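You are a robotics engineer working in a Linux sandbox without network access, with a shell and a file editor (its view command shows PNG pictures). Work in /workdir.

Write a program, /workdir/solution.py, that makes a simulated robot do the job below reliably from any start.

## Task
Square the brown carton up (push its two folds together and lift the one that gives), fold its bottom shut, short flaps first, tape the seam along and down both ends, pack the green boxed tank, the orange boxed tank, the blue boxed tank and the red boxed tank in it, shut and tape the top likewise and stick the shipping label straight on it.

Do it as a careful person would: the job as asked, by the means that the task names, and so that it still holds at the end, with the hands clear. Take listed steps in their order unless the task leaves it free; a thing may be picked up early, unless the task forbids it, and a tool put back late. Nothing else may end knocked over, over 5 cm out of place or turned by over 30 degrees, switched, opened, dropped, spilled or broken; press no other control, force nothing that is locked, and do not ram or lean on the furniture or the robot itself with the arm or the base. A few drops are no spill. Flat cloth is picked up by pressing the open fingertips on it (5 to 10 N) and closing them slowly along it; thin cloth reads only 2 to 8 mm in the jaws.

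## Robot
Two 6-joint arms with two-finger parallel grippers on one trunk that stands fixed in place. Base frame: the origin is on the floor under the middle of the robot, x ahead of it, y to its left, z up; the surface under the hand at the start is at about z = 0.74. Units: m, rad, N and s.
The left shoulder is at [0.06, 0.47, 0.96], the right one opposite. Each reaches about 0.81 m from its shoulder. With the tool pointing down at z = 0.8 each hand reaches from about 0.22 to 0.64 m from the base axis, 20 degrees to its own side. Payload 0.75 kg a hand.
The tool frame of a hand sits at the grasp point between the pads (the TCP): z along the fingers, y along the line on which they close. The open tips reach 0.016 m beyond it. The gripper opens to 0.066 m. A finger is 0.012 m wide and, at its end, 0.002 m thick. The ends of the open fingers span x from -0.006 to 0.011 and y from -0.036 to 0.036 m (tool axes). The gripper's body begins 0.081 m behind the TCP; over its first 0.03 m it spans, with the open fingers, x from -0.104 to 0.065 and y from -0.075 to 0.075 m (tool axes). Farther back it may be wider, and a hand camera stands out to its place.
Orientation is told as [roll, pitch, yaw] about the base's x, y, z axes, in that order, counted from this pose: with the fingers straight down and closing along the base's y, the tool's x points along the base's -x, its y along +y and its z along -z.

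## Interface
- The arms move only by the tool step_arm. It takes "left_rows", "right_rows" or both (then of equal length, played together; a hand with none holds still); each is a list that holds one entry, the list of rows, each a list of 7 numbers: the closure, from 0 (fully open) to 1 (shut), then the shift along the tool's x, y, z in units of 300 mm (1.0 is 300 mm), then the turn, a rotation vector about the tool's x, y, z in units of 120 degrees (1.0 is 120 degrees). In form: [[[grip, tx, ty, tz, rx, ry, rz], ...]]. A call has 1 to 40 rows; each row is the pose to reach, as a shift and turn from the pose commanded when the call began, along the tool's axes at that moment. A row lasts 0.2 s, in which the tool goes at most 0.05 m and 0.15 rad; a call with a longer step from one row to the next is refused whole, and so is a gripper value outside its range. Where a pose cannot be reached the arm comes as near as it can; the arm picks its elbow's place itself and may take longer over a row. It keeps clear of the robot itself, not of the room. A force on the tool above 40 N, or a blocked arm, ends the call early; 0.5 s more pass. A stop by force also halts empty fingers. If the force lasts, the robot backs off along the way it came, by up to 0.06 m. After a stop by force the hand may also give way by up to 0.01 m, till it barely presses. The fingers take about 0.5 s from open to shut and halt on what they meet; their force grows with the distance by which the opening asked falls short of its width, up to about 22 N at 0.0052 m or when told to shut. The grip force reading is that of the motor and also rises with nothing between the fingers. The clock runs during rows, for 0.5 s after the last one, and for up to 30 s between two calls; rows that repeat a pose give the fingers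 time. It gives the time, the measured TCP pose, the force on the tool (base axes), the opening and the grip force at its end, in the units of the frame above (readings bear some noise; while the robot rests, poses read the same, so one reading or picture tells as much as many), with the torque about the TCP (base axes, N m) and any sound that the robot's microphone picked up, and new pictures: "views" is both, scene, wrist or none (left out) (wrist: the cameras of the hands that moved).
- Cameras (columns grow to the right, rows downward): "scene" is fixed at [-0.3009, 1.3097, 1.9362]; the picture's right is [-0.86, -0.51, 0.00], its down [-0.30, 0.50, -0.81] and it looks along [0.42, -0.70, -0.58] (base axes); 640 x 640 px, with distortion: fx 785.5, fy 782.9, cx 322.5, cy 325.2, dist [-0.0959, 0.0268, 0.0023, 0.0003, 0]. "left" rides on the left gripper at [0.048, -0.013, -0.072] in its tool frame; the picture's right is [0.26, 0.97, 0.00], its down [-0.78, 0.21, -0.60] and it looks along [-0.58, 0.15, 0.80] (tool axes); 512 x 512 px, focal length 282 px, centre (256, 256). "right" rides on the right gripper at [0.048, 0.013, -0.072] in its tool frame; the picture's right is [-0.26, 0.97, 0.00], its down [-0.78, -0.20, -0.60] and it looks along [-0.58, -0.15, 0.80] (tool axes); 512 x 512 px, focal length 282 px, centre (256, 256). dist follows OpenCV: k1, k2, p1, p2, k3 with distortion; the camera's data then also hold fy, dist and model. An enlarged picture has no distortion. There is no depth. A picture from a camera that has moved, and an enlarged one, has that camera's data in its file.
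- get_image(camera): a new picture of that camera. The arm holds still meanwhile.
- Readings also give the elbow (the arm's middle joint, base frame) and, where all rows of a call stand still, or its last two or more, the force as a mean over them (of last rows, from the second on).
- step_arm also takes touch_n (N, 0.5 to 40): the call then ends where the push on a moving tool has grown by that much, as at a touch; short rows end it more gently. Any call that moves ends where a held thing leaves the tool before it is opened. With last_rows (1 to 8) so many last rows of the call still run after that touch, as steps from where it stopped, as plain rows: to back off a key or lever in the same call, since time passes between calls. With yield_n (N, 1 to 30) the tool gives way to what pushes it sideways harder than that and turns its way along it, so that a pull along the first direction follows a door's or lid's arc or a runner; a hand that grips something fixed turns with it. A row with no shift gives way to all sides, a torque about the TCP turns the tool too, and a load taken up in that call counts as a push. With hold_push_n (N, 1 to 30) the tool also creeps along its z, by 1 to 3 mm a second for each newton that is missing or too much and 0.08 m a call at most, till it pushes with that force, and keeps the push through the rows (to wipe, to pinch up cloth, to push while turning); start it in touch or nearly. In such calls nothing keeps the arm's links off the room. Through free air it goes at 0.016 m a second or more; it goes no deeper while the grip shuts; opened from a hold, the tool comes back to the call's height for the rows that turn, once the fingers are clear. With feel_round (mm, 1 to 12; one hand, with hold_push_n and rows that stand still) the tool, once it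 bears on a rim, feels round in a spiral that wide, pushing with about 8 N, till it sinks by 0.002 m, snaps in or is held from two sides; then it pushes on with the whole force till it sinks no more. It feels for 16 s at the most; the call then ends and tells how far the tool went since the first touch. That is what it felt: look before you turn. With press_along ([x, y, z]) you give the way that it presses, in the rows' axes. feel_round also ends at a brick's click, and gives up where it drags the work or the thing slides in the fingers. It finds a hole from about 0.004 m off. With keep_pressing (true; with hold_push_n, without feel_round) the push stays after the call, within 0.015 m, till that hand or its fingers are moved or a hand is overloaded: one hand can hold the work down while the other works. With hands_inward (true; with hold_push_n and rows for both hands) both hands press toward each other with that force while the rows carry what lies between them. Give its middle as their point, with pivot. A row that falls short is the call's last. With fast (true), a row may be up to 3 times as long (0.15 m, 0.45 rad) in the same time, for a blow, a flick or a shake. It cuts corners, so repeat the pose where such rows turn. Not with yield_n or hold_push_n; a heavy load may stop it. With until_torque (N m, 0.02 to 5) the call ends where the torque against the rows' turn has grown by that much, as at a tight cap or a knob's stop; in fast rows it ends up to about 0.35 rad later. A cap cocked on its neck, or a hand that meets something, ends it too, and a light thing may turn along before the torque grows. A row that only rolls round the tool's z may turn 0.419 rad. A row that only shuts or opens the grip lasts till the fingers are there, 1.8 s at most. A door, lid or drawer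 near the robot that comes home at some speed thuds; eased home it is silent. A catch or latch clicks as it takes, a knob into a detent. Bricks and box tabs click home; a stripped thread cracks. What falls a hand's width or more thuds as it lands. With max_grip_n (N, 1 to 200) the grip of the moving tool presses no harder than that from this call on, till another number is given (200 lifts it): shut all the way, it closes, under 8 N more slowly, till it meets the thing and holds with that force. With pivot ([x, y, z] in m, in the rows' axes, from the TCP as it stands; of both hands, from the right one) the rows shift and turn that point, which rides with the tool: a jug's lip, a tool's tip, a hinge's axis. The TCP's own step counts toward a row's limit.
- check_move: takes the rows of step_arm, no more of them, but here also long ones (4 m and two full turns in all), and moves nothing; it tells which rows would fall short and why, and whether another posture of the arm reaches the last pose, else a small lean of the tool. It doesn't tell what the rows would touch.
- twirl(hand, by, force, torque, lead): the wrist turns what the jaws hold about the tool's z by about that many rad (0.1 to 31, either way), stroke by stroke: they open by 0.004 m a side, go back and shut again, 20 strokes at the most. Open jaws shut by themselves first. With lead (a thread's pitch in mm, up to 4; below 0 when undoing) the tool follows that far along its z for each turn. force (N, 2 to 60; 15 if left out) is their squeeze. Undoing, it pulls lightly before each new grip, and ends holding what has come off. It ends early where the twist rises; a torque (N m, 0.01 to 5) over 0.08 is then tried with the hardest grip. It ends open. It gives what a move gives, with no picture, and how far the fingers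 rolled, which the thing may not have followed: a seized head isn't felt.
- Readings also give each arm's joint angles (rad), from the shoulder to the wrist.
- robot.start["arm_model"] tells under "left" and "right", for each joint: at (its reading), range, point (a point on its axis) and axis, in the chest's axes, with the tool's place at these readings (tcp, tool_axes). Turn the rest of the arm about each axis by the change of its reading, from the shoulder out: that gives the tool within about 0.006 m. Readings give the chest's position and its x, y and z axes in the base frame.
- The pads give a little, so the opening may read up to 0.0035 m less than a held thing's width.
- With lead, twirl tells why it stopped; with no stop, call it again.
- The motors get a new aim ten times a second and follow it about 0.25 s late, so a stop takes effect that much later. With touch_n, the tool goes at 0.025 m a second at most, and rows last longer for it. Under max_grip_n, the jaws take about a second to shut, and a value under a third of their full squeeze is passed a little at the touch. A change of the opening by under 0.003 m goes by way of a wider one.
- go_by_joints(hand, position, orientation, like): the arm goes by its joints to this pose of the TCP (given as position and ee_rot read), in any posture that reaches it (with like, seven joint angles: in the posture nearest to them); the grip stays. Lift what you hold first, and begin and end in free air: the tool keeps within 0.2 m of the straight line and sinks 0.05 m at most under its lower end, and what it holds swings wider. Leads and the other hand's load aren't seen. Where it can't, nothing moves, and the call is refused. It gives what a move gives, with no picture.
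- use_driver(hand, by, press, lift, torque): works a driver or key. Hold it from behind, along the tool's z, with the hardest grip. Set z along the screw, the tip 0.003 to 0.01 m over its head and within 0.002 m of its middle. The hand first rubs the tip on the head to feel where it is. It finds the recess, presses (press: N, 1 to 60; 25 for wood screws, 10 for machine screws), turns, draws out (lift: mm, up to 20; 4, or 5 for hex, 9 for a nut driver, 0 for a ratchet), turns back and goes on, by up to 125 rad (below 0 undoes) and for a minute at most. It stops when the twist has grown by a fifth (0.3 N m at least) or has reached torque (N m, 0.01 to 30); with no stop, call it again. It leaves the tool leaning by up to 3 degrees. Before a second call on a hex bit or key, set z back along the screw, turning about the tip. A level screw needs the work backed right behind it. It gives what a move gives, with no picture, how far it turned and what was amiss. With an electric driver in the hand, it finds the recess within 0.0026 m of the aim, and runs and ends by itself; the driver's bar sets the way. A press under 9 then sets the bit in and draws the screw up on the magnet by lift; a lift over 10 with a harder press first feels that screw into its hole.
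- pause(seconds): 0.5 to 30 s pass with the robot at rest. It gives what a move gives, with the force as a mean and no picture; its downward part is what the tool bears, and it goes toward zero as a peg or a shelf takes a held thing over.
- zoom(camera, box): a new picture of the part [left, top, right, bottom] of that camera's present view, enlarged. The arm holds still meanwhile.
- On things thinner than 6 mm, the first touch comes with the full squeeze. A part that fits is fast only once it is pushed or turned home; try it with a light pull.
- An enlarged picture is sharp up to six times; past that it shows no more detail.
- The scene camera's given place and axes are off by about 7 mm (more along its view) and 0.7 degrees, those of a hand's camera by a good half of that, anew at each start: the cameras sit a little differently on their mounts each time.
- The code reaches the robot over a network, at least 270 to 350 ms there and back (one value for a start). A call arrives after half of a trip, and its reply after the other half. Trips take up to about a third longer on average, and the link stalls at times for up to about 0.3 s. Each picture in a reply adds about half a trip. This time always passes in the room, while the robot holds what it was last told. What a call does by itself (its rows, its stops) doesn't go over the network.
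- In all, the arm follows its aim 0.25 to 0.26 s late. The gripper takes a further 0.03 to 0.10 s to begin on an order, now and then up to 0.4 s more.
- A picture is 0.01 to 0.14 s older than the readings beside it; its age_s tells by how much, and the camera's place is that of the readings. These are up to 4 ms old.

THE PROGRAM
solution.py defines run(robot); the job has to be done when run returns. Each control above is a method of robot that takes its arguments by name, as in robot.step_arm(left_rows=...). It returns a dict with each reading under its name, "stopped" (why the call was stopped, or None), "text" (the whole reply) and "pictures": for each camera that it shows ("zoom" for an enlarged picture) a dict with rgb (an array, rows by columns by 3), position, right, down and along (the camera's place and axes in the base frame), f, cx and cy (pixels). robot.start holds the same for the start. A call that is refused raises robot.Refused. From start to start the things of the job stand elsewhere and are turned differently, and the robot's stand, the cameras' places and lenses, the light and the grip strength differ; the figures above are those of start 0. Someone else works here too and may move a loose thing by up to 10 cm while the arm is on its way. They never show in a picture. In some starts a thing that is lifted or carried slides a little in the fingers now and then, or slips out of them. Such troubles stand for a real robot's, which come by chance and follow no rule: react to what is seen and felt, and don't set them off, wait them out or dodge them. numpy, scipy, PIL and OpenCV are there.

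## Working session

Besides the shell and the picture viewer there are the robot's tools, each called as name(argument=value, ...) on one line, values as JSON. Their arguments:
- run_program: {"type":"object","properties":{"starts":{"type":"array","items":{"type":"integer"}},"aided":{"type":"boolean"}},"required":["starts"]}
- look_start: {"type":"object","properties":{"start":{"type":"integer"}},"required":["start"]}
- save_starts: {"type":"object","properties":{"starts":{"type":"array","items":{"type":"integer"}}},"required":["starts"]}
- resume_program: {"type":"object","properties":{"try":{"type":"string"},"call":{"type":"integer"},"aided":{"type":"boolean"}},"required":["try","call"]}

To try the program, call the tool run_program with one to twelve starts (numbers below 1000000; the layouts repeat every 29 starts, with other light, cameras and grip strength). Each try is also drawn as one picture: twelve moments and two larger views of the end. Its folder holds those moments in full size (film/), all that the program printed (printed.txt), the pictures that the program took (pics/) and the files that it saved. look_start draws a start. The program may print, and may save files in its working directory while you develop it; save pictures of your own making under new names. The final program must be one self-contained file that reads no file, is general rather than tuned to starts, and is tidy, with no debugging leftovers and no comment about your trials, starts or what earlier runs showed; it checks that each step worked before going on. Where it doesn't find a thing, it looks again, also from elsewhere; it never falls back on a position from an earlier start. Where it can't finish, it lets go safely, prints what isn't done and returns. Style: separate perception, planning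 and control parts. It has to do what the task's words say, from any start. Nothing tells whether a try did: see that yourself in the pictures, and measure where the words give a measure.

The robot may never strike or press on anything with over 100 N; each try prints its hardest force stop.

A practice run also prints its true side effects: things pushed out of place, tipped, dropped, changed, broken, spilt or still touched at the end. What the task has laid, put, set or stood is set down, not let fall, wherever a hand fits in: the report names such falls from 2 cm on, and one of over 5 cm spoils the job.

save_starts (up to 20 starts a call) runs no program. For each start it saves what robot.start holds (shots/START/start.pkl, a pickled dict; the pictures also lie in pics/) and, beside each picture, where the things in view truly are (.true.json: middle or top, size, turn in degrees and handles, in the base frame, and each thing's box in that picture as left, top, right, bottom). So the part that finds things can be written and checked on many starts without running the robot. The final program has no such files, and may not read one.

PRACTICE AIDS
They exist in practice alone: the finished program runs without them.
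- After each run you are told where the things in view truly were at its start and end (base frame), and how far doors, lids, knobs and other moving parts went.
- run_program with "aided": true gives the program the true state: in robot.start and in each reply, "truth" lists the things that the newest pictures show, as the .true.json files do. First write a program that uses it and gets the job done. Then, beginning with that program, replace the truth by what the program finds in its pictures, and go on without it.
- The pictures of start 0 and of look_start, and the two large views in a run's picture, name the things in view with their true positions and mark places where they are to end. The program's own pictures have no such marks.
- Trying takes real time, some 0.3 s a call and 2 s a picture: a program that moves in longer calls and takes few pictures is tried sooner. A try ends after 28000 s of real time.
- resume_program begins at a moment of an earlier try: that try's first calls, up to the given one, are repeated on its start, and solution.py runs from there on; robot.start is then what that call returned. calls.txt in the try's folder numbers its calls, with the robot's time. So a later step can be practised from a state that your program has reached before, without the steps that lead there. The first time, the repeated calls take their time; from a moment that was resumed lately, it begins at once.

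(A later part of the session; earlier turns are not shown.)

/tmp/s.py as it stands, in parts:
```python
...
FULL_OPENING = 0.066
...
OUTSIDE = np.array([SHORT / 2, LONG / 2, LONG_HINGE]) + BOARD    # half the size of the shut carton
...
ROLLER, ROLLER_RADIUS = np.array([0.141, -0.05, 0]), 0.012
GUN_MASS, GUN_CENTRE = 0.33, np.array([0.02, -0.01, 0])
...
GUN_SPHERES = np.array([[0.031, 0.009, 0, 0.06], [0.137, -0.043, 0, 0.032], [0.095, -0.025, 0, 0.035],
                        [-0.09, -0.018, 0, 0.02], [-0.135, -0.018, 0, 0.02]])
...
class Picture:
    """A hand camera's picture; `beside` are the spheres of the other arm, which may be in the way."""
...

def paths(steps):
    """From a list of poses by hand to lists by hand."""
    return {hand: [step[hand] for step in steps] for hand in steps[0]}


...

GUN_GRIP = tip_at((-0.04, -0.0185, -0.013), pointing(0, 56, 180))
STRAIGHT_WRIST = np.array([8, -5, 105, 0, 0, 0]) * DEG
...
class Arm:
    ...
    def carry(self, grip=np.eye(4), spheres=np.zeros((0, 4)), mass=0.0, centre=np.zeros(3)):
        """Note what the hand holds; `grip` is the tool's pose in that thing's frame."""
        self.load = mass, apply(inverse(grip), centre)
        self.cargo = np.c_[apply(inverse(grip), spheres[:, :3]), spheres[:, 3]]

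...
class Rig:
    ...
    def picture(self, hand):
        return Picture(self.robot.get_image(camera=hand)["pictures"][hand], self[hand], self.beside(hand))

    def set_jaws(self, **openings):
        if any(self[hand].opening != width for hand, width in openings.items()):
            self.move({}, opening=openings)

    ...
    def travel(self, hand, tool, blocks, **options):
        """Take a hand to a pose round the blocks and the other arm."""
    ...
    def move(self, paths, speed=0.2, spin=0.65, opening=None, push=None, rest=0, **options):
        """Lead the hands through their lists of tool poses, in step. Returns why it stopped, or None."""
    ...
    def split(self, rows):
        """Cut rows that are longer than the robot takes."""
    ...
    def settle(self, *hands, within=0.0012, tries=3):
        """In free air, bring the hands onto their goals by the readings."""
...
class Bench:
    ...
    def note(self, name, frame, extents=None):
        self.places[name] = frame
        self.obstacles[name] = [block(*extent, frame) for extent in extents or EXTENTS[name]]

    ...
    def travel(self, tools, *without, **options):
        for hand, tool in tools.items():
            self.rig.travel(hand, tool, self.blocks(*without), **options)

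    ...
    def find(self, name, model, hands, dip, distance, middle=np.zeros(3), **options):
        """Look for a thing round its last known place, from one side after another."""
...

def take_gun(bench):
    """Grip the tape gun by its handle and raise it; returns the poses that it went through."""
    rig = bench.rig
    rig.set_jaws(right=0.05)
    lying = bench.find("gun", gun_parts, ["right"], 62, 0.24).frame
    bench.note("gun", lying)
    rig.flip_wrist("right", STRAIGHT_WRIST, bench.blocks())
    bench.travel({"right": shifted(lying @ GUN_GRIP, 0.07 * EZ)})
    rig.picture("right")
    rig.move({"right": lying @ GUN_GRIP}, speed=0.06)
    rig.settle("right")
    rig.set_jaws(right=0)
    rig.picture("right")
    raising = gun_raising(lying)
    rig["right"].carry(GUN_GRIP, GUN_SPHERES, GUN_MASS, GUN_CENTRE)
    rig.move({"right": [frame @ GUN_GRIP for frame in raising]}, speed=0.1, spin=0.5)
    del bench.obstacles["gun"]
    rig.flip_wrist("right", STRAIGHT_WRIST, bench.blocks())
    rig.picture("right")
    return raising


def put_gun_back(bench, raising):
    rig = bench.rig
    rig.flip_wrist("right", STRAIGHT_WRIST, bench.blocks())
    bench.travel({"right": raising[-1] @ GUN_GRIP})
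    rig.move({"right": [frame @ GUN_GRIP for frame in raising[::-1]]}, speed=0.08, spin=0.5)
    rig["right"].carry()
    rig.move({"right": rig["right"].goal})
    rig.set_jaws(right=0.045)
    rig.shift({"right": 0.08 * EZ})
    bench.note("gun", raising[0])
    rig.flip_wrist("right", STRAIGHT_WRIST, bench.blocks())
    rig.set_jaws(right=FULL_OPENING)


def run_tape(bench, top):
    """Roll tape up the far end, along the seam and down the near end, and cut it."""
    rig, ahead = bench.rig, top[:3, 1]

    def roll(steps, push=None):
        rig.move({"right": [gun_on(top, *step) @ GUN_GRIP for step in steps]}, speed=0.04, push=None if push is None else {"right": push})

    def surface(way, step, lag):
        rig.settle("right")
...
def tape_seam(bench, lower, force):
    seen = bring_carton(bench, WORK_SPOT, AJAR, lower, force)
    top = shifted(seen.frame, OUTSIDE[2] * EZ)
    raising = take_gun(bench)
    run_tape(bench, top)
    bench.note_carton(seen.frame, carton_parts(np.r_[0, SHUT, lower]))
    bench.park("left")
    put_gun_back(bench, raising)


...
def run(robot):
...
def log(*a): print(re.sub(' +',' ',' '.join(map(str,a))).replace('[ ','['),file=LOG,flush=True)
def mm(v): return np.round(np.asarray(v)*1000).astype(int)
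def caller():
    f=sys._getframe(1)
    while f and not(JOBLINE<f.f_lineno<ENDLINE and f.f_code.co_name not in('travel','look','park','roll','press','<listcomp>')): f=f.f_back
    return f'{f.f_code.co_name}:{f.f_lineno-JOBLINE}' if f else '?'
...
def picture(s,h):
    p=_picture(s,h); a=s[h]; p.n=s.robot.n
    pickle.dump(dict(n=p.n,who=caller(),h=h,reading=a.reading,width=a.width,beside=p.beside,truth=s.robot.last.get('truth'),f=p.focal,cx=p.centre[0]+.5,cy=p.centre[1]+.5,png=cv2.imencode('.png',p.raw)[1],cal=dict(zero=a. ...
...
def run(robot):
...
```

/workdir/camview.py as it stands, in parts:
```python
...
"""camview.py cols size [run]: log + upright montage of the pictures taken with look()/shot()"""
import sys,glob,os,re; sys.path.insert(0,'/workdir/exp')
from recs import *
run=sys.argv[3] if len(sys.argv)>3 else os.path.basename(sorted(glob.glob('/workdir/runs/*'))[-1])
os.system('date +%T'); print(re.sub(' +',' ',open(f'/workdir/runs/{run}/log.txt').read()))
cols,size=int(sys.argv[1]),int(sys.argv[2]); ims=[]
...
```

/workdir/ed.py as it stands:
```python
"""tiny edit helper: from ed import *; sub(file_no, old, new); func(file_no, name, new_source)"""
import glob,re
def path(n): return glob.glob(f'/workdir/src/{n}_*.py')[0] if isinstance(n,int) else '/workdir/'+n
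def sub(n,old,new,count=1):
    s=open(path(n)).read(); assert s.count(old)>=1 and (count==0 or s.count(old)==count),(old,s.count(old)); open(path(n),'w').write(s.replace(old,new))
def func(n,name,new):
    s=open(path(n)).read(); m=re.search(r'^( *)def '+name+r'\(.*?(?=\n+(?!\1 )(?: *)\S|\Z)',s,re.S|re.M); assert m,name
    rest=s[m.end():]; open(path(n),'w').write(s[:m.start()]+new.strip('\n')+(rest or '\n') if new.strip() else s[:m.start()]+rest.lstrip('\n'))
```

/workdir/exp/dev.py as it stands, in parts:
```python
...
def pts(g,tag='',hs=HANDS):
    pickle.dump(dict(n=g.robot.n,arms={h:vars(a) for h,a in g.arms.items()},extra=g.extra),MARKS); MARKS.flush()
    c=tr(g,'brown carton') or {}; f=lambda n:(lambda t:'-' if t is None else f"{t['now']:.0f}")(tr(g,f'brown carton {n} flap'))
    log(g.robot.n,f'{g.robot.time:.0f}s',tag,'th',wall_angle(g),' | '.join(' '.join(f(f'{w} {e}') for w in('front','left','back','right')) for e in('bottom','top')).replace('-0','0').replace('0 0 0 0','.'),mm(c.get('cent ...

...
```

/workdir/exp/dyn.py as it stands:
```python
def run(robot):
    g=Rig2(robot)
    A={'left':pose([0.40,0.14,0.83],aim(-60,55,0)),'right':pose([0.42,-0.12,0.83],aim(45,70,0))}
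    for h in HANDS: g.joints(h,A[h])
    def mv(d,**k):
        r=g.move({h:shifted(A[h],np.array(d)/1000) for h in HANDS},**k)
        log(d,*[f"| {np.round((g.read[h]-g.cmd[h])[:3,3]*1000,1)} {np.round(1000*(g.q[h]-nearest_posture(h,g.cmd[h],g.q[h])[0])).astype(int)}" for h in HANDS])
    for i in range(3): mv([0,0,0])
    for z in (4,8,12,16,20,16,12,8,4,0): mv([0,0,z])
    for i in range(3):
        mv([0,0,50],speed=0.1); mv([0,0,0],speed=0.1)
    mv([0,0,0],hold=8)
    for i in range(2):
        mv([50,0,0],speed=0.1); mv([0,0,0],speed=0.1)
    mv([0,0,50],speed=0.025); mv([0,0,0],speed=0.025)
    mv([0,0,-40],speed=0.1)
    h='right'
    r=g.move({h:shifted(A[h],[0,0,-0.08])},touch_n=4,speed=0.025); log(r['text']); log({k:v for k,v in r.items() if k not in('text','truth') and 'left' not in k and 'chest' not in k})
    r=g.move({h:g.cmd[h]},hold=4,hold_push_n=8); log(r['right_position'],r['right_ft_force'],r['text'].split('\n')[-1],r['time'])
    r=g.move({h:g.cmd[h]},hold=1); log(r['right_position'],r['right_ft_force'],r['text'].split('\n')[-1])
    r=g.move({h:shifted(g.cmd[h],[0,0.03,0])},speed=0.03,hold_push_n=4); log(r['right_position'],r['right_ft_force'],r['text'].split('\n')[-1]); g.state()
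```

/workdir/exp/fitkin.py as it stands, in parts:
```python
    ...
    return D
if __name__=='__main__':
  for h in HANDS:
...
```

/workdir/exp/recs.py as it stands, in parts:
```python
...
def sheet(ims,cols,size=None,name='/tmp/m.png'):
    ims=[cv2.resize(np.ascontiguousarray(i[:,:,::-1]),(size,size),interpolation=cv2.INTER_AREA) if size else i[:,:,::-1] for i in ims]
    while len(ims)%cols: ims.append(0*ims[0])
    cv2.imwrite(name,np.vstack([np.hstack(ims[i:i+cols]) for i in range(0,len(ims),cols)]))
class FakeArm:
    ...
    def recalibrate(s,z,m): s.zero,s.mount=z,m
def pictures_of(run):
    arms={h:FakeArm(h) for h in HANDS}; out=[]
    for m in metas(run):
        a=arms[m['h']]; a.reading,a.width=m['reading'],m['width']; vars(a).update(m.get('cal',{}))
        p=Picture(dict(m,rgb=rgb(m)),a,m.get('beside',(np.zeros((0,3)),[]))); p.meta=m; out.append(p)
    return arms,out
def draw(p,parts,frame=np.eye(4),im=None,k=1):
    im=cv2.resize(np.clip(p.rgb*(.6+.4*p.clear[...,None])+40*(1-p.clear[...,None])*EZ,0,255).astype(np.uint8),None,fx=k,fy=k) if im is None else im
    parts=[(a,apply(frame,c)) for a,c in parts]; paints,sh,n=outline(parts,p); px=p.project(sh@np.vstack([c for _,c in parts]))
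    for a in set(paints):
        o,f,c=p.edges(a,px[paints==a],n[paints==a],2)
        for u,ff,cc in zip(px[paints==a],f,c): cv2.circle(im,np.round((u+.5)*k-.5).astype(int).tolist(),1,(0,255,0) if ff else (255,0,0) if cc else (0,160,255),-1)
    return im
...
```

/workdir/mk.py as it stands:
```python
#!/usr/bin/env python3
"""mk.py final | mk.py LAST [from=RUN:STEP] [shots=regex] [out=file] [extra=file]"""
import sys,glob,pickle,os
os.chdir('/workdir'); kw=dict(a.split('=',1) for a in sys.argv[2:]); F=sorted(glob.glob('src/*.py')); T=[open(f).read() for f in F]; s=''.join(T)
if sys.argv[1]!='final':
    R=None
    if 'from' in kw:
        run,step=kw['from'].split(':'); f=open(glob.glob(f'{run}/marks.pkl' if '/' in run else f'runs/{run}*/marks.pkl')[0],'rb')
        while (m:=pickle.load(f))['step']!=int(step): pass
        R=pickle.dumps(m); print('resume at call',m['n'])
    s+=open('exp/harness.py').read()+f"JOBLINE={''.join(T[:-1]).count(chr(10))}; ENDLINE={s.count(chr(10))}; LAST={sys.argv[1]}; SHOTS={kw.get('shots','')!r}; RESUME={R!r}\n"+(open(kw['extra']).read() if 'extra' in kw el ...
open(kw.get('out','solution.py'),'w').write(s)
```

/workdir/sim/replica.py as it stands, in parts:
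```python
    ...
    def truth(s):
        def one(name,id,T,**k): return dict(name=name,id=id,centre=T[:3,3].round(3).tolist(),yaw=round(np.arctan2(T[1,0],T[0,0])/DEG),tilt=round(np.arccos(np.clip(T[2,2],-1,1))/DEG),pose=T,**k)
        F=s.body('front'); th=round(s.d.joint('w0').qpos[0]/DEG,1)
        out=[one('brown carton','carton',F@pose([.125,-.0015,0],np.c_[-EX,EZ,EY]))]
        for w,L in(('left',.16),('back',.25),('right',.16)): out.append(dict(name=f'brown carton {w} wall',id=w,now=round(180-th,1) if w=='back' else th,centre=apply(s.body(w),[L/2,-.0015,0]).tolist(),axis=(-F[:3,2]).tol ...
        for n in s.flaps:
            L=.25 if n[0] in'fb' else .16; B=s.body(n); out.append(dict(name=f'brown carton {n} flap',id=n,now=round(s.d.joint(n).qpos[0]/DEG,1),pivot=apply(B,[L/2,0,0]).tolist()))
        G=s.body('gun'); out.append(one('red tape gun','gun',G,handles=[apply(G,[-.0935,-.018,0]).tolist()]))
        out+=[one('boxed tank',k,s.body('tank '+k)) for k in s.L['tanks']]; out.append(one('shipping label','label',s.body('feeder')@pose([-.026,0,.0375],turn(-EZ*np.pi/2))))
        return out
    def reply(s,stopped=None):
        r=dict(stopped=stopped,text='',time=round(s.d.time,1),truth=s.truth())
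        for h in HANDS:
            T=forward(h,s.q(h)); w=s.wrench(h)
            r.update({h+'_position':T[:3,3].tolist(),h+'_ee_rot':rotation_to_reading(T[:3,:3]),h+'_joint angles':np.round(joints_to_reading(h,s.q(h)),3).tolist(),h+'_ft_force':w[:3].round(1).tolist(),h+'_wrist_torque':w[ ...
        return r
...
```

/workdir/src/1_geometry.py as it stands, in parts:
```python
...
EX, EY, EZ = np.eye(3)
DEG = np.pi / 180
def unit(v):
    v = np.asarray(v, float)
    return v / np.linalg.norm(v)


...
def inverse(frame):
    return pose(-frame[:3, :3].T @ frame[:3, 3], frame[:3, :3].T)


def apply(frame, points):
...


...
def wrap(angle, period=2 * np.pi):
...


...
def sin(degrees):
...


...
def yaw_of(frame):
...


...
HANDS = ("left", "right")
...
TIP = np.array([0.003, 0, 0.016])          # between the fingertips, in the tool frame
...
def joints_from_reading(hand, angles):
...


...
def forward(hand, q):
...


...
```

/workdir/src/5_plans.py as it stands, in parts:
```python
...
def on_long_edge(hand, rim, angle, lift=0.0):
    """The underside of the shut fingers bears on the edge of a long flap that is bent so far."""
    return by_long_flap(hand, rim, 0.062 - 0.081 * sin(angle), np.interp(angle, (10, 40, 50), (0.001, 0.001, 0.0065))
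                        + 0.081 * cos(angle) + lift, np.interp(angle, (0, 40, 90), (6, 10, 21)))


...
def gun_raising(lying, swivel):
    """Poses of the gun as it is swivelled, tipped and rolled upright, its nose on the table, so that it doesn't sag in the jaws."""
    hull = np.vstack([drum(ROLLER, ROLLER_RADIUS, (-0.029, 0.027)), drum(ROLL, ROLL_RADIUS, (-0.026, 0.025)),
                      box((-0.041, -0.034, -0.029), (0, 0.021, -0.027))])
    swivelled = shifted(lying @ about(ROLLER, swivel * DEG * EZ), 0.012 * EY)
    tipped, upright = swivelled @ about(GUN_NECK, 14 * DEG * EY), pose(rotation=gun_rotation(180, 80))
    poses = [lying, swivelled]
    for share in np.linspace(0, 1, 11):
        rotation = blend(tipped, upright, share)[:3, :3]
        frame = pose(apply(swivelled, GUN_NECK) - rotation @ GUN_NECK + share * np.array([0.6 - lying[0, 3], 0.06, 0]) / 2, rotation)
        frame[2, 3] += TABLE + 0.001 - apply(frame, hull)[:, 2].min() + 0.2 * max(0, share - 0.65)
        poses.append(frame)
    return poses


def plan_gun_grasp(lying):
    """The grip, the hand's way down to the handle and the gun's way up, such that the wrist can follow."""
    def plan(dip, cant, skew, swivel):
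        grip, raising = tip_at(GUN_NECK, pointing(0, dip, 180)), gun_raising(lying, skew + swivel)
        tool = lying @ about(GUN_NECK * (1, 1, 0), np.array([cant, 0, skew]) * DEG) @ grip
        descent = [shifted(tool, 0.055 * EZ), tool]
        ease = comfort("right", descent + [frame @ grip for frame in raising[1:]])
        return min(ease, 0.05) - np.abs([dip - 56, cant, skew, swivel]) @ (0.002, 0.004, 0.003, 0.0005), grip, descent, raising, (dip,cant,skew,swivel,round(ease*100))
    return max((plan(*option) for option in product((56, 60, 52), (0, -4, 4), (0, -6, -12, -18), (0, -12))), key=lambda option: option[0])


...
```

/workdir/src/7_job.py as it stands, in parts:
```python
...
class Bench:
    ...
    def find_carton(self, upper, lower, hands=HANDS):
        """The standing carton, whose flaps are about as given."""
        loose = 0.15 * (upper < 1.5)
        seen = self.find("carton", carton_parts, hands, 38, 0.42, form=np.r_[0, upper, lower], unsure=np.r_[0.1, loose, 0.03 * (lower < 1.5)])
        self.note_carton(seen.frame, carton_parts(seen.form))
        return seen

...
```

```bash
cd /workdir && python3 - <<'E'
from ed import *
sub(5,", (dip,cant,skew,swivel,round(ease*100))","")
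sub(5,"    return max((plan(*option) for option in product((56, 60, 52), (0, -4, 4), (0, -6, -12, -18), (0, -12))), key=lambda option: option[0])",
"    return best_of(plan, (56, 60, 52), (0, -4, 4), (0, -6, -12, -18), (0, -12))")
sub(5,'def paths(steps):','''def best_of(plan, *choices):
    """The best plan over all combinations of choices; `plan` gives its merit first."""
    return max((plan(*choice) for choice in product(*choices)), key=lambda option: option[0])[1:]


def paths(steps):''')
func(7,'take_gun','''
def take_gun(bench):
    """Grip the tape gun by its handle and raise it; returns the grip and the hand's way back."""
    rig = bench.rig
    rig.set_jaws(right=0.055)
    lying = bench.find("gun", gun_parts, ["right"], 62, 0.24).frame
    bench.note("gun", lying)
    grip, descent, raising = plan_gun_grasp(lying)
    bench.travel({"right": descent[0]})
    rig.picture("right")
    rig.move({"right": descent[1]}, speed=0.06)
    rig.settle("right")
    rig.set_jaws(right=0)
    rig.picture("right")
    rig["right"].carry(grip, GUN_SPHERES, GUN_MASS, GUN_CENTRE)
    way = [frame @ grip for frame in raising]
    rig.move({"right": way}, speed=0.1, spin=0.5)
    del bench.obstacles["gun"]
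    rig.picture("right")
    return grip, (descent + way)[::-1]
''')
func(7,'put_gun_back','''
def put_gun_back(bench, way):
    rig = bench.rig
    bench.travel({"right": way[0]})
    rig.move({"right": way[:-1]}, speed=0.08, spin=0.5)
    rig["right"].carry()
    rig.move({"right": way[-2]})
    rig.set_jaws(right=0.045)
    rig.move({"right": way[-1]})
    bench.note("gun", bench.places["gun"])
    rig.set_jaws(right=FULL_OPENING)
''')
sub(5,"poses = [lying, swivelled]","poses = [swivelled]"); sub(5,"in raising[1:]])","in raising])")
sub(7,"def run_tape(bench, top):","def run_tape(bench, top, grip):"); sub(7,"GUN_GRIP","grip",0)
sub(7,'''    raising = take_gun(bench)
    run_tape(bench, top)''','''    grip, way_back = take_gun(bench)
    run_tape(bench, top, grip)''')
sub(7,"put_gun_back(bench, raising)","put_gun_back(bench, way_back)")
E
./mk.py 8 out=/tmp/s.py && (./loc.py 0 & ./loc.py 3; wait)
```

```text
STEP 0 call 0 0s | seen 9s [440 70] 0 [2] | STEP 1 call 4 9s | seen 15s [442 69] 0 [2] | seen 52s [441 54] 0 [22] | seen 88s [402 -51] 207 [0 0 0 0 0 0 0 0 0] | seen 107s [421 -44] 138 [-4 0 0 0 0 0 0 0 0] | STEP 2 call 49 107s | STEP 3 call 74 176s | seen 185s [422 -48] 139 [-2 70 90 70 93 0 0 0 0] | STEP 4 call 134 303s | seen 311s [428 -56] 140 [0 90 90 90 90 0 0 0 0] | seen 327s [404 -50] 168 [-2 90 90 90 90 0 0 0 0] | FAIL 151 Trouble("the left hand can't reach where it has to go") turn_over:353 move:1155 rows_for:1052 344s
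CONTACTS left.finger0~table@27.7-59.4 left.finger1~table@27.7-27.7 right.finger1~table@28.7-33.2 feeder~gun.roller@28.8-294.8 carton.back-bottom~right.cam@130.2-141.9 left.finger0~right.finger0@141.8-142.1 carton.back~right.bracket@163.5-170.4 carton~gun.roller@216.9-272.6 carton~gun.roll@274.9-278.6
MOVED carton 244 gun 11
sim 344s wall 42s
STEP 0 call 0 0s | seen 9s [441 73] 12 [2] | STEP 1 call 4 9s | seen 30s [453 78] 5 [2] | seen 66s [454 63] 5 [22] | seen 102s [404 -43] 208 [-2 0 0 0 0 0 0 0 0] | seen 121s [420 -41] 138 [-5 0 0 0 0 0 0 0 0] | STEP 2 call 54 121s | STEP 3 call 79 190s | seen 200s [425 -45] 138 [-2 70 91 70 93 1 0 0 0] | STEP 4 call 143 321s | seen 329s [427 -50] 139 [-2 90 90 90 90 0 0 1 0] | seen 345s [406 -49] 168 [-2 90 90 90 90 0 0 1 0] | FAIL 160 Trouble("the left hand can't reach where it has to go") turn_over:353 move:1155 rows_for:1052 363s
CONTACTS left.finger0~tank.green@38.4-71.8 left.finger1~table@41.8-52.6 right.finger1~table@42.8-47.3 left.finger0~table@47.4-73.9 carton.back-bottom~right.cam@145.2-156.7 carton~gun.roller@230.7-291.7 carton~gun.plate2@291.8-292.6 carton~gun.roll@292.7-296.7
MOVED carton 243 gun 29 green 21
sim 363s wall 43s
```

```bash
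cd /workdir && python3 - <<'E'
from ed import *
sub(5,"0.062 - 0.081 * sin(angle)","0.062 - 0.074 * sin(angle)")
E
./mk.py 3 'shots=stand_up'
```

```text
(no output)
```

run_program(starts=[0,1,2,3], aided=true)

```text
start 0: the program ran to its end; ended at 249 s after 131 calls; force stops 0; side effects: none; picture: runs/053_start0/film.png
truly, at the start (base frame, m): brown carton middle [0.44, 0.07, 0.742], turned -90.0 degrees; boxed tank middle [0.35, 0.275, 0.761], turned 3.0 degrees; brown carton inside top [0.395, 0.07, 0.823], turned -90.0 degrees; boxed tank middle [0.32, 0.394, 0.761], turned 75.0 degrees; boxed tank middle [0.482, 0.33, 0.761], turned 173.0 degrees; boxed tank middle [0.459, 0.461, 0.761], turned 29.0 degrees; shipping label middle [0.555, -0.45, 0.815], turned -90.0 degrees; brown carton back bottom flap middle [0.349, -0.09, 0.751], turned to 0.0 degrees (shut 90.0, open 0.0); brown carton front bottom flap middle [0.349, 0.07, 0.742], turned to 0.0 degrees (shut 90.0, open 0.0); brown carton left bottom flap middle [0.353, 0.115, 0.748], turned to 0.0 degrees (shut 90.0, open 0.0); brown carton back wall middle [0.44, -0.09, 0.751], turned to 178.0 degrees (shut 90.0, open 0.0); brown carton left wall middle [0.44, 0.115, 0.748], turned to 2.0 degrees (shut 90.0, open 0.0); brown carton back top flap middle [0.531, -0.09, 0.751], turned to 0.0 degrees (shut 90.0, open 0.0); brown carton front top flap middle [0.531, 0.07, 0.742], turned to 0.0 degrees (shut 90.0, open 0.0); brown carton left top flap middle [0.527, 0.115, 0.748], turned to 0.0 degrees (shut 90.0, open 0.0); spray mask middle [0.375, 0.62, 0.754], turned -89.0 degrees
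truly, at the end (base frame, m): brown carton middle [0.505, -0.022, 0.871], turned 137.0 degrees; boxed tank middle [0.349, 0.276, 0.761], turned 3.0 degrees; brown carton inside top [0.45, -0.082, 0.916], turned 137.0 degrees; boxed tank middle [0.32, 0.394, 0.761], turned 75.0 degrees; boxed tank middle [0.482, 0.33, 0.761], turned 173.0 degrees; boxed tank middle [0.459, 0.461, 0.761], turned 29.0 degrees; shipping label middle [0.555, -0.45, 0.815], turned -90.0 degrees; brown carton right bottom flap middle [0.335, 0.037, 0.959], turned to 0.1 degrees (shut 90.0, open 0.0); brown carton back bottom flap middle [0.351, -0.077, 0.963], turned to 0.0 degrees (shut 90.0, open 0.0); brown carton right wall middle [0.335, 0.037, 0.871], turned to 61.3 degrees (shut 90.0, open 0.0); brown carton back wall middle [0.351, -0.077, 0.871], turned to 118.7 degrees (shut 90.0, open 0.0); brown carton left bottom flap middle [0.52, -0.136, 0.959], turned to 0.0 degrees (shut 90.0, open 0.0); brown carton front bottom flap middle [0.505, -0.022, 0.963], turned to 0.2 degrees (shut 90.0, open 0.0); brown carton right top flap middle [0.335, 0.037, 0.784], turned to -0.0 degrees (shut 90.0, open 0.0); brown carton left wall middle [0.52, -0.136, 0.871], turned to 61.3 degrees (shut 90.0, open 0.0); brown carton back top flap middle [0.351, -0.077, 0.78], turned to 0.2 degrees (shut 90.0, open 0.0)
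truly, parts that move: brown carton back bottom flap turns from 90 (shut) to 0 (open) degrees: 0 at the start, 0 to 0 on the way, 0 at the end; brown carton front bottom flap turns from 90 (shut) to 0 (open) degrees: 0 at the start, 0 to 0.2 on the way, 0.2 at the end; brown carton left bottom flap turns from 90 (shut) to 0 (open) degrees: 0 at the start, 0 to 0 on the way, 0 at the end; brown carton back wall turns from 90 (shut) to 0 (open) degrees: 178 at the start, 49 to 178 on the way, 118.7 at the end; brown carton left wall turns from 90 (shut) to 0 (open) degrees: 2 at the start, 2 to 131 on the way, 61.3 at the end; brown carton back top flap turns from 90 (shut) to 0 (open) degrees: 0 at the start, -0.1 to 0.2 on the way, 0.2 at the end; brown carton front top flap turns from 90 (shut) to 0 (open) degrees: 0 at the start, -0.1 to 0.1 on the way, -0.1 at the end; brown carton left top flap turns from 90 (shut) to 0 (open) degrees: 0 at the start, 0 to 0 on the way, 0 at the end

start 1: the program ran to its end; ended at 233 s after 118 calls; force stops 1, the hardest at 40 N; side effects: none; picture: runs/053_start1/film.png
truly, at the start (base frame, m): brown carton middle [0.43, 0.015, 0.742], turned -75.0 degrees; boxed tank middle [0.417, 0.205, 0.761], turned 3.0 degrees; brown carton inside top [0.387, 0.004, 0.823], turned -75.0 degrees; boxed tank middle [0.393, 0.326, 0.761], turned 123.0 degrees; boxed tank middle [0.58, 0.212, 0.761], turned -79.0 degrees; boxed tank middle [0.534, 0.356, 0.761], turned 113.0 degrees; shipping label middle [0.602, -0.51, 0.815], turned -105.0 degrees; brown carton front bottom flap middle [0.342, -0.009, 0.742], turned to 0.0 degrees (shut 90.0, open 0.0); brown carton back bottom flap middle [0.384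, -0.163, 0.751], turned to 0.0 degrees (shut 90.0, open 0.0); brown carton left bottom flap middle [0.334, 0.036, 0.748], turned to 0.0 degrees (shut 90.0, open 0.0); brown carton back wall middle [0.472, -0.139, 0.751], turned to 178.0 degrees (shut 90.0, open 0.0); brown carton left wall middle [0.418, 0.059, 0.748], turned to 2.0 degrees (shut 90.0, open 0.0); brown carton front top flap middle [0.518, 0.039, 0.742], turned to 0.0 degrees (shut 90.0, open 0.0); brown carton left top flap middle [0.502, 0.082, 0.748], turned to 0.0 degrees (shut 90.0, open 0.0); brown carton back top flap middle [0.56, -0.115, 0.751], turned to 0.0 degrees (shut 90.0, open 0.0); leaflet middle [0.734, 0.21, 0.873], turned -90.0 degrees
truly, at the end (base frame, m): brown carton middle [0.488, -0.009, 0.871], turned 139.0 degrees; boxed tank middle [0.416, 0.207, 0.761], turned 2.0 degrees; brown carton inside top [0.435, -0.071, 0.916], turned 139.0 degrees; boxed tank middle [0.393, 0.326, 0.761], turned 123.0 degrees; boxed tank middle [0.58, 0.212, 0.761], turned -79.0 degrees; boxed tank middle [0.534, 0.356, 0.761], turned 113.0 degrees; shipping label middle [0.602, -0.51, 0.815], turned -105.0 degrees; brown carton right bottom flap middle [0.317, 0.045, 0.959], turned to -0.0 degrees (shut 90.0, open 0.0); brown carton back bottom flap middle [0.336, -0.068, 0.963], turned to 0.0 degrees (shut 90.0, open 0.0); brown carton right wall middle [0.317, 0.045, 0.871], turned to 61.5 degrees (shut 90.0, open 0.0); brown carton back wall middle [0.336, -0.068, 0.871], turned to 118.5 degrees (shut 90.0, open 0.0); brown carton left bottom flap middle [0.508, -0.122, 0.959], turned to 0.0 degrees (shut 90.0, open 0.0); brown carton front bottom flap middle [0.488, -0.009, 0.963],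 turned to 0.1 degrees (shut 90.0, open 0.0); brown carton right top flap middle [0.317, 0.045, 0.784], turned to -0.0 degrees (shut 90.0, open 0.0); brown carton left wall middle [0.508, -0.122, 0.871], turned to 61.5 degrees (shut 90.0, open 0.0); brown carton back top flap middle [0.336, -0.069, 0.78], turned to -0.2 degrees (shut 90.0, open 0.0)
truly, parts that move: brown carton front bottom flap turns from 90 (shut) to 0 (open) degrees: 0 at the start, 0 to 0.1 on the way, 0.1 at the end; brown carton back bottom flap turns from 90 (shut) to 0 (open) degrees: 0 at the start, 0 to 0 on the way, 0 at the end; brown carton left bottom flap turns from 90 (shut) to 0 (open) degrees: 0 at the start, 0 to 0 on the way, 0 at the end; brown carton back wall turns from 90 (shut) to 0 (open) degrees: 178 at the start, 49.2 to 178 on the way, 118.5 at the end; brown carton left wall turns from 90 (shut) to 0 (open) degrees: 2 at the start, 2 to 130.8 on the way, 61.5 at the end; brown carton front top flap turns from 90 (shut) to 0 (open) degrees: 0 at the start, 0 to 0.3 on the way, 0.1 at the end; brown carton left top flap turns from 90 (shut) to 0 (open) degrees: 0 at the start, 0 to 0 on the way, 0 at the end; brown carton back top flap turns from 90 (shut) to 0 (open) degrees: 0 at the start, -0.2 to 0 on the way, -0.2 at the end

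start 2: the program ran to its end; ended at 250 s after 126 calls; force stops 0; side effects: none; picture: runs/053_start2/film.png
truly, at the start (base frame, m): brown carton middle [0.462, 0.034, 0.742], turned -101.0 degrees; boxed tank middle [0.369, 0.257, 0.761], turned -93.0 degrees; brown carton inside top [0.419, 0.043, 0.823], turned -101.0 degrees; boxed tank middle [0.403, 0.398, 0.761], turned -126.0 degrees; boxed tank middle [0.48, 0.229, 0.761], turned -20.0 degrees; boxed tank middle [0.527, 0.382, 0.761], turned 98.0 degrees; shipping label middle [0.596, -0.482, 0.815], turned -89.0 degrees; brown carton back bottom flap middle [0.343, -0.105, 0.751], turned to 0.0 degrees (shut 90.0, open 0.0); brown carton front bottom flap middle [0.373, 0.052, 0.742], turned to 0.0 degrees (shut 90.0, open 0.0); brown carton left bottom flap middle [0.385, 0.095, 0.748], turned to 0.0 degrees (shut 90.0, open 0.0); brown carton back wall middle [0.432, -0.123, 0.751], turned to 178.0 degrees (shut 90.0, open 0.0); brown carton left wall middle [0.471, 0.079, 0.748], turned to 2.0 degrees (shut 90.0, open 0.0); brown carton back top flap middle [0.522, -0.14, 0.751], turned to 0.0 degrees (shut 90.0, open 0.0); brown carton front top flap middle [0.552, 0.017, 0.742], turned to 0.0 degrees (shut 90.0, open 0.0); brown carton left top flap middle [0.557, 0.062, 0.748], turned to 0.0 degrees (shut 90.0, open 0.0)
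truly, at the end (base frame, m): brown carton middle [0.496, -0.028, 0.871], turned 138.0 degrees; boxed tank middle [0.369, 0.259, 0.761], turned -93.0 degrees; brown carton inside top [0.441, -0.088, 0.916], turned 138.0 degrees; boxed tank middle [0.403, 0.398, 0.761], turned -126.0 degrees; boxed tank middle [0.48, 0.229, 0.761], turned -20.0 degrees; boxed tank middle [0.527, 0.382, 0.761], turned 98.0 degrees; shipping label middle [0.596, -0.482, 0.815], turned -89.0 degrees; brown carton right bottom flap middle [0.325, 0.034, 0.959], turned to -0.0 degrees (shut 90.0, open 0.0); brown carton back bottom flap middle [0.34, -0.077, 0.963], turned to 0.0 degrees (shut 90.0, open 0.0); brown carton right wall middle [0.325, 0.034, 0.871], turned to 58.9 degrees (shut 90.0, open 0.0); brown carton back wall middle [0.34, -0.077, 0.871], turned to 121.1 degrees (shut 90.0, open 0.0); brown carton left bottom flap middle [0.511, -0.138, 0.959], turned to 0.0 degrees (shut 90.0, open 0.0); brown carton front bottom flap middle [0.495, -0.028, 0.963], turned to 0.2 degrees (shut 90.0, open 0.0); brown carton right top flap middle [0.325, 0.034, 0.784], turned to -0.0 degrees (shut 90.0, open 0.0); brown carton left wall middle [0.511, -0.138, 0.871], turned to 58.9 degrees (shut 90.0, open 0.0); brown carton back top flap middle [0.34, -0.077, 0.78], turned to -0.2 degrees (shut 90.0, open 0.0)
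truly, parts that move: brown carton back bottom flap turns from 90 (shut) to 0 (open) degrees: 0 at the start, 0 to 0 on the way, 0 at the end; brown carton front bottom flap turns from 90 (shut) to 0 (open) degrees: 0 at the start, 0 to 0.2 on the way, 0.2 at the end; brown carton left bottom flap turns from 90 (shut) to 0 (open) degrees: 0 at the start, 0 to 0 on the way, 0 at the end; brown carton back wall turns from 90 (shut) to 0 (open) degrees: 178 at the start, 49.3 to 178 on the way, 121.1 at the end; brown carton left wall turns from 90 (shut) to 0 (open) degrees: 2 at the start, 2 to 130.7 on the way, 58.9 at the end; brown carton back top flap turns from 90 (shut) to 0 (open) degrees: 0 at the start, -0.2 to 0.1 on the way, -0.2 at the end; brown carton front top flap turns from 90 (shut) to 0 (open) degrees: 0 at the start, 0 to 0.2 on the way, 0.2 at the end; brown carton left top flap turns from 90 (shut) to 0 (open) degrees: 0 at the start, 0 to 0 on the way, 0 at the end

start 3: the program ran to its end; ended at 235 s after 118 calls; force stops 0; side effects: none; picture: runs/053_start3/film.png
truly, at the start (base frame, m): brown carton middle [0.441, 0.073, 0.742], turned -78.0 degrees; boxed tank middle [0.407, 0.259, 0.761], turned 3.0 degrees; boxed tank middle [0.392, 0.397, 0.761], turned -83.0 degrees; boxed tank middle [0.561, 0.28, 0.761], turned 2.0 degrees; boxed tank middle [0.502, 0.407, 0.761], turned -58.0 degrees; shipping label middle [0.721, -0.443, 0.815], turned -100.0 degrees; brown carton front bottom flap middle [0.352, 0.054, 0.742], turned to 0.0 degrees (shut 90.0, open 0.0); brown carton back bottom flap middle [0.385, -0.102, 0.751], turned to 0.0 degrees (shut 90.0, open 0.0); brown carton left bottom flap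 middle [0.346, 0.099, 0.748], turned to 0.0 degrees (shut 90.0, open 0.0); brown carton back wall middle [0.474, -0.083, 0.751], turned to 178.0 degrees (shut 90.0, open 0.0); brown carton left wall middle [0.432, 0.117, 0.748], turned to 2.0 degrees (shut 90.0, open 0.0); brown carton front top flap middle [0.531, 0.092, 0.742], turned to 0.0 degrees (shut 90.0, open 0.0); brown carton back top flap middle [0.564, -0.064, 0.751], turned to 0.0 degrees (shut 90.0, open 0.0); brown carton left top flap middle [0.517, 0.136, 0.748], turned to 0.0 degrees (shut 90.0, open 0.0); spray mask middle [0.425, 0.62, 0.754], turned -89.0 degrees; spray mask middle [0.495, 0.62, 0.754], turned -88.0 degrees
truly, at the end (base frame, m): brown carton middle [0.417, 0.222, 0.776], turned -155.0 degrees; boxed tank middle [0.404, 0.287, 0.761], turned -1.0 degrees; boxed tank middle [0.392, 0.397, 0.761], turned -83.0 degrees; boxed tank middle [0.567, 0.28, 0.761], turned 3.0 degrees; boxed tank middle [0.502, 0.407, 0.761], turned -58.0 degrees; shipping label middle [0.721, -0.443, 0.815], turned -100.0 degrees; brown carton back bottom flap middle [0.298, 0.237, 0.921], turned to -0.6 degrees (shut 90.0, open 0.0); brown carton back wall middle [0.338, 0.157, 0.903], turned to 122.2 degrees (shut 90.0, open 0.0); brown carton right bottom flap middle [0.226, 0.214, 0.842], turned to 1.0 degrees (shut 90.0, open 0.0); brown carton right wall middle [0.263, 0.136, 0.826], turned to 57.8 degrees (shut 90.0, open 0.0); brown carton back top flap middle [0.378, 0.077, 0.886], turned to 1.4 degrees (shut 90.0, open 0.0); brown carton left bottom flap middle [0.454, 0.32, 0.87], turned to -0.4 degrees (shut 90.0, open 0.0); brown carton front bottom flap middle [0.377, 0.303, 0.793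], turned to -0.1 degrees (shut 90.0, open 0.0); brown carton left wall middle [0.491, 0.243, 0.854], turned to 57.8 degrees (shut 90.0, open 0.0); brown carton right top flap middle [0.301, 0.059, 0.81], turned to 0.1 degrees (shut 90.0, open 0.0)
truly, parts that move: brown carton front bottom flap turns from 90 (shut) to 0 (open) degrees: 0 at the start, -5.2 to 1.9 on the way, -0.1 at the end; brown carton back bottom flap turns from 90 (shut) to 0 (open) degrees: 0 at the start, -2 to 0 on the way, -0.6 at the end; brown carton left bottom flap turns from 90 (shut) to 0 (open) degrees: 0 at the start, -2.1 to 6.7 on the way, -0.4 at the end; brown carton back wall turns from 90 (shut) to 0 (open) degrees: 178 at the start, 56 to 178 on the way, 122.2 at the end; brown carton left wall turns from 90 (shut) to 0 (open) degrees: 2 at the start, 2 to 124 on the way, 57.8 at the end; brown carton front top flap turns from 90 (shut) to 0 (open) degrees: 0 at the start, -9.9 to 1.4 on the way, 1.4 at the end; brown carton back top flap turns from 90 (shut) to 0 (open) degrees: 0 at the start, 0 to 1.4 on the way, 1.4 at the end; brown carton left top flap turns from 90 (shut) to 0 (open) degrees: 0 at the start, -2.5 to 1.2 on the way, 0 at the end
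```

```bash
cd /workdir && cat > v.py <<'E'
#!/usr/bin/env python3
"""v.py log RUN | calls RUN [regex] [cols] | seen RUN [regex] | fits RUN regex [size] | pics RUN regex [size] | shots RUN [regex] [size]; regex also 'a-b' for call numbers"""
import sys,os; sys.path.insert(0,'/workdir/exp')
from recs import *
os.chdir('/workdir')
def load(d,name):
    out=[]
    if os.path.exists(f'{d}/{name}.pkl'):
        f=open(f'{d}/{name}.pkl','rb')
        while f.peek(1): out.append(pickle.load(f))
    return out
def mm(v): return ','.join(str(int(round(x*1000))) for x in np.ravel(v))
def dg(v): return ','.join(str(int(round(x/DEG))) for x in np.ravel(v))
def pic(m):
    a=FakeArm(m['h']); a.reading,a.width=m['reading'],m['width']; vars(a).update(m['cal']); p=Picture(dict(m,rgb=cv2.imdecode(m['png'],1)),a,m['beside']); p.meta=m; return p
def named(T,n): return next((t for t in T or [] if t['name']==n),None)
def carton(T):
    c=named(T,'brown carton'); W=[t for t in T or [] if t['name'].endswith('wall')]
    if not c or not W: return None
    th=180-W[0]['now'] if 'back' in W[0]['name'] else W[0]['now']; ax=np.array(W[0].get('axis',EZ),float); L,R,B=[named(T,f'brown carton {w} wall') for w in('left','right','back')]
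    mid=(np.array(L['centre'])+R['centre'])/2 if L and R else (np.array(B['centre'])+c['centre'])/2 if B else np.array(c['centre'])
    az=np.arctan2(*np.subtract(L['centre'],R['centre'])[1::-1])/DEG if L and R else c['yaw']
    return mid,170+wrap(az-170,180),th,np.arccos(min(1,abs(unit(ax)[2])))/DEG
def flaps(T,e): return ','.join(f"{t['now']:.0f}" if (t:=named(T,f'brown carton {w} {e} flap')) else '_' for w in('left','right','front','back'))
def tool(r,h): return forward(h,joints_from_reading(h,r[h+'_joint angles'])+r['zero'][h])
def pick(rx,x):
    if re.fullmatch(r'[\d,-]+',rx): return any(int(p.split('-')[0])<=x['n']<=int(p.split('-')[-1]) for p in rx.split(','))
    return re.match(rx,x['who'])
if __name__=='__main__':
  cmd,run,*A=sys.argv[1:]; rx=A[0] if A else ''; ims=[]
  for d in sorted(glob.glob(f"runs/{run.replace(':','_start')}"+'*'*(':' not in run))):
    tag=d.split('start')[-1]; label=lambda im,t:cv2.putText(np.ascontiguousarray(im),f'{tag}:{t}',(4,im.shape[0]//18),0,im.shape[0]/520,(255,255,0),2)
    if cmd=='log': print(tag,*[l.strip().replace('STEP ','S').replace(' call ','@') for l in open(d+'/log.txt')],sep=' | ')
    if cmd=='calls':
        cols=A[1] if len(A)>1 else 'ct'; R=[r for r in load(d,'rec') if 'left_width' in r and pick(rx,r)]
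        for r,nx in zip(R,R[1:]+[{}]):
            if nx.get('who')==r['who'] and 'a' not in cols and not r['stopped'] and not r.get('heard'): continue
            T=r.get('truth'); c=carton(T); o=[r['n'],r['who'].split(':')[1]]; C=r['carton'] if r['carton'] is not None else np.eye(4)
            if 'c' in cols and c: o+=[f'C{mm(c[0])} az{c[1]:.0f} th{c[2]:.0f} t{c[3]:.0f}']
            if 'b' in cols: o+=[flaps(T,'bottom')]
            if 'u' in cols: o+=[flaps(T,'top')]
            for h in HANDS:
                if 't' in cols or h[0] in cols: o+=[h[0].upper()+mm(apply(inverse(C)@tool(r,h),TIP))]+[f"w{r[h+'_width']*1000:.1f}"]*('w' in cols)+['F'+mm(np.array(r[h+'_ft_force'])@C[:3,:3]/1000)]*('f' in cols)
            if 'g' in cols and r.get('grip') is not None: o+=['G'+mm(apply(inverse(C)@tool(r,'right')@inverse(r['grip']),ROLLER)-OUTSIDE*EZ),f"w{r['right_width']*1000:.1f}",'F'+mm(np.array(r['right_ft_force'])@C[:3,:3]/1000)]
            print(*o,(r['stopped'] or '')[:50],r.get('heard') or '')
    if cmd in('seen','fits'):
        M={m['n']:m for m in load(d,'meta')}
        for s in load(d,'seen'):
            s['n']=s['ns'][-1] if s['ns'] else 0
            if not(pick(rx,s) or re.match(rx,s['name'])) or not s['ns']: continue
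            T=[t for n in s['ns'] for t in M[n]['truth'] or []]; F=s['frame']; c=carton(T); t=None
            if s['name']=='carton_parts': tr=c and f'{mm(c[0])} az{c[1]:.0f} th{c[2]:.0f} b{flaps(T,"bottom")} u{flaps(T,"top")}'
            else:
                t=min([t for t in T if t['name']==dict(lyi='brown carton',tan='boxed tank',gun='red tape gun',lab='shipping label').get(s['name'][:3])],key=lambda t:np.linalg.norm(t['centre']-F[:3,3]),default=None); tr=t and f"d{mm(F[:3,3]-t['centre'])} {wrap(yaw_of(F)/DEG-t['yaw'],90):.0f}"
            print(tag,s['n'],s['name'][:5],f"{s['support']:.2f}/{s['count']}",mm(F[:3,3]),dg(yaw_of(F)+np.pi/2*(t is None)),dg(s['form']),'| true',tr)
            if cmd=='fits': ims+=[label(draw(pic(M[n]),s['parts'],F),n) for n in s['ns']]
    if cmd=='pics': ims+=[label(cv2.imdecode(m['png'],1),m['n']) for m in load(d,'meta') if pick(rx,m)]
    if cmd=='shots': ims+=[label(m['rgb'],m['n']) for m in load(d,'cams') if pick(rx,m)]
  if ims: size=int(A[1]) if len(A)>1 else 300; sheet(ims,int(A[2]) if len(A)>2 else min(len(ims),1300//size),size); print(len(ims),'pictures')
E
chmod +x v.py; ./v.py log 053; ./v.py seen 053 'lyi|cart'; ./v.py calls 053:0 'stand_up|shift_c'; ./v.py calls 053:3 'stand_up'
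```

```text
0 | S0@0 | S1@41 | FAIL 131 Trouble("the carton doesn't stay square") square_up:207
1 | S0@0 | S1@37 | FAIL 118 Trouble("the carton doesn't stay square") square_up:207
2 | S0@0 | S1@37 | FAIL 126 Trouble("the carton doesn't stay square") square_up:207
3 | S0@0 | S1@37 | FAIL 118 Trouble("the carton isn't to be seen") square_up:206 bring_carton:189 find_carton:70 find:60
0 51 lying 0.92/303 438,76,740 1 2 | true d-8,0,-2 0
0 75 lying 0.94/280 444,65,740 1 20 | true d-7,0,-2 -0
0 109 carto 0.95/266 402,-37,870 206 0,2,0,-1,2,0,1,0,0 | true 410,-38,871 az206 th91 b0,0,0,0 u_,-0,0,_
0 120 carto 0.78/238 425,-53,870 138 -27,1,1,-1,-1,0,0,0,1 | true 429,-51,871 az138 th62 b0,0,0,0 u_,-0,_,-0
0 131 carto 0.93/282 421,-49,870 137 -28,0,1,0,5,0,-1,0,0 | true 428,-50,871 az137 th61 b0,0,0,0 u_,-0,_,0
1 47 lying 0.95/313 444,-5,740 1 2 | true d9,-8,-2 -1
1 73 lying 0.93/282 465,-12,740 -1 18 | true d8,-8,-2 -1
1 107 carto 0.97/290 401,-110,870 206 0,0,1,-1,0,0,1,-1,0 | true 395,-104,871 az208 th90 b0,-0,0,0 u_,-0,0,_
1 118 carto 0.91/259 421,-45,870 138 -28,1,0,-1,-2,-1,0,-2,-1 | true 412,-38,871 az139 th62 b0,-0,0,0 u_,-0,_,-0
2 47 lying 0.92/261 425,26,740 0 2 | true d7,3,-2 1
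2 70 lying 0.85/238 430,15,740 -1 20 | true d7,3,-2 0
2 104 carto 0.88/233 403,-84,870 206 1,0,5,-4,-1,2,1,-1,0 | true 398,-87,871 az206 th90 b0,-0,0,0 u_,-0,0,_
2 115 carto 0.86/246 427,-50,870 138 -31,-1,0,-2,1,0,0,-2,0 | true 420,-54,871 az138 th59 b0,-0,0,0 u_,-0,_,-0
2 126 carto 0.69/196 420,-52,870 138 -24,2,-3,5,-14,0,-3,5,1 | true 418,-52,871 az137 th59 b0,-0,0,0 u_,-0,_,-0
3 47 lying 0.99/312 458,84,740 6 2 | true d2,-1,-2 1
3 72 lying 0.96/282 467,68,740 6 21 | true d2,-1,-2 -0
3 106 carto 0.05/13 445,68,870 230 -3,2,0,4,6,0,0,0,0 | true 232,74,966 az224 th64 b-2,5,-5,-1 u1,_,1,1
3 110 carto 0.13/63 282,143,870 201 2,5,0,20,-17,0,0,0,0 | true 263,120,956 az90 th64 b-2,5,-5,-1 u1,0,1,1
3 114 carto 0.12/59 415,163,870 213 -9,6,3,-9,-4,0,1,6,0 | true 377,190,840 az205 th58 b-0,1,-0,-1 u0,0,_,1
3 118 carto 0.15/63 375,136,870 205 6,7,-1,-4,-2,0,0,4,0 | true 377,190,840 az205 th58 b-0,1,-0,-1 u0,0,_,1
78 151 C452,-11,770 az91 th19 t90 L0,107,51 R1,-252,102  
80 152 C452,-11,770 az91 th19 t90 L0,106,19 R0,-252,68  
82 153 C452,-11,770 az91 th19 t90 L1,106,20 R0,-252,55  
84 154 C454,-1,780 az91 th27 t90 L2,102,20 R2,-224,70  
90 156 C458,-20,858 az91 th74 t89 L6,74,133 R3,-229,121 stopped in row 2 (right hand): the held thing left 
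92 156 C456,-21,861 az91 th78 t90 L4,70,134 R1,-225,124  
94 158 C411,-18,872 az234 th109 t0 L-21,44,133 R-44,-203,133  
96 161 C408,-36,871 az195 th117 t0 L42,-13,132 R-113,-186,132  
98 163 C410,-34,871 az189 th131 t0 L37,-31,131 R-108,-166,131  
100 165 C410,-38,871 az206 th91 t0 L59,53,130 R-127,-253,130  
102 168 C410,-38,871 az206 th91 t0 L106,-145,0 R-106,144,0  
111 176 C410,-38,871 az206 th91 t0 L110,53,24 R-108,50,26  
112 177 C414,-34,871 az206 th81 t0 L88,51,25 R-87,49,25  
114 179 C430,-51,871 az138 th62 t0 L65,-63,29 R6,83,29  
115 181 C430,-51,871 az138 th62 t0 L67,-62,22 R5,82,25  
116 182 C429,-51,871 az138 th62 t0 L75,-95,26 R-4,103,25  
122 176 C429,-51,871 az138 th62 t0 L107,69,26 R-108,69,22  
123 177 C427,-54,871 az139 th62 t0 L75,73,23 R-83,70,27  
125 179 C428,-49,871 az137 th62 t0 L80,84,27 R-77,81,29  
126 181 C428,-50,871 az137 th61 t0 L79,86,20 R-78,81,26  
127 182 C428,-50,871 az137 th61 t0 L112,82,27 R-102,82,26  
75 151 C473,-6,772 az96 th21 t90 L0,107,53 R0,-251,105  
77 152 C473,-6,772 az96 th21 t90 L0,105,22 R-1,-251,69  
79 153 C473,-6,772 az96 th21 t90 L0,106,19 R-1,-251,59  
81 154 C473,3,783 az96 th29 t90 L0,99,21 R3,-223,73  
87 156 C477,-13,862 az95 th79 t90 L5,71,136 R1,-223,125  
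89 158 C462,-15,938 az259 th90 t61 L-7,60,215 R-14,-216,202 stopped in row 8 (right hand): the held thing left 
91 158 C440,-24,874 az241 th113 t1 L-16,26,183 R-39,-206,132  
93 161 C437,-48,869 az211 th116 t1 L28,-22,180 R-150,-179,125  
95 163 C442,-39,869 az204 th124 t2 L37,-28,179 R-148,-155,126  
97 165 C464,-14,917 az219 th94 t22 L58,48,172 R-169,-242,126  
99 168 C459,-5,918 az224 th92 t23 L105,-169,40 R-109,141,-5  
```

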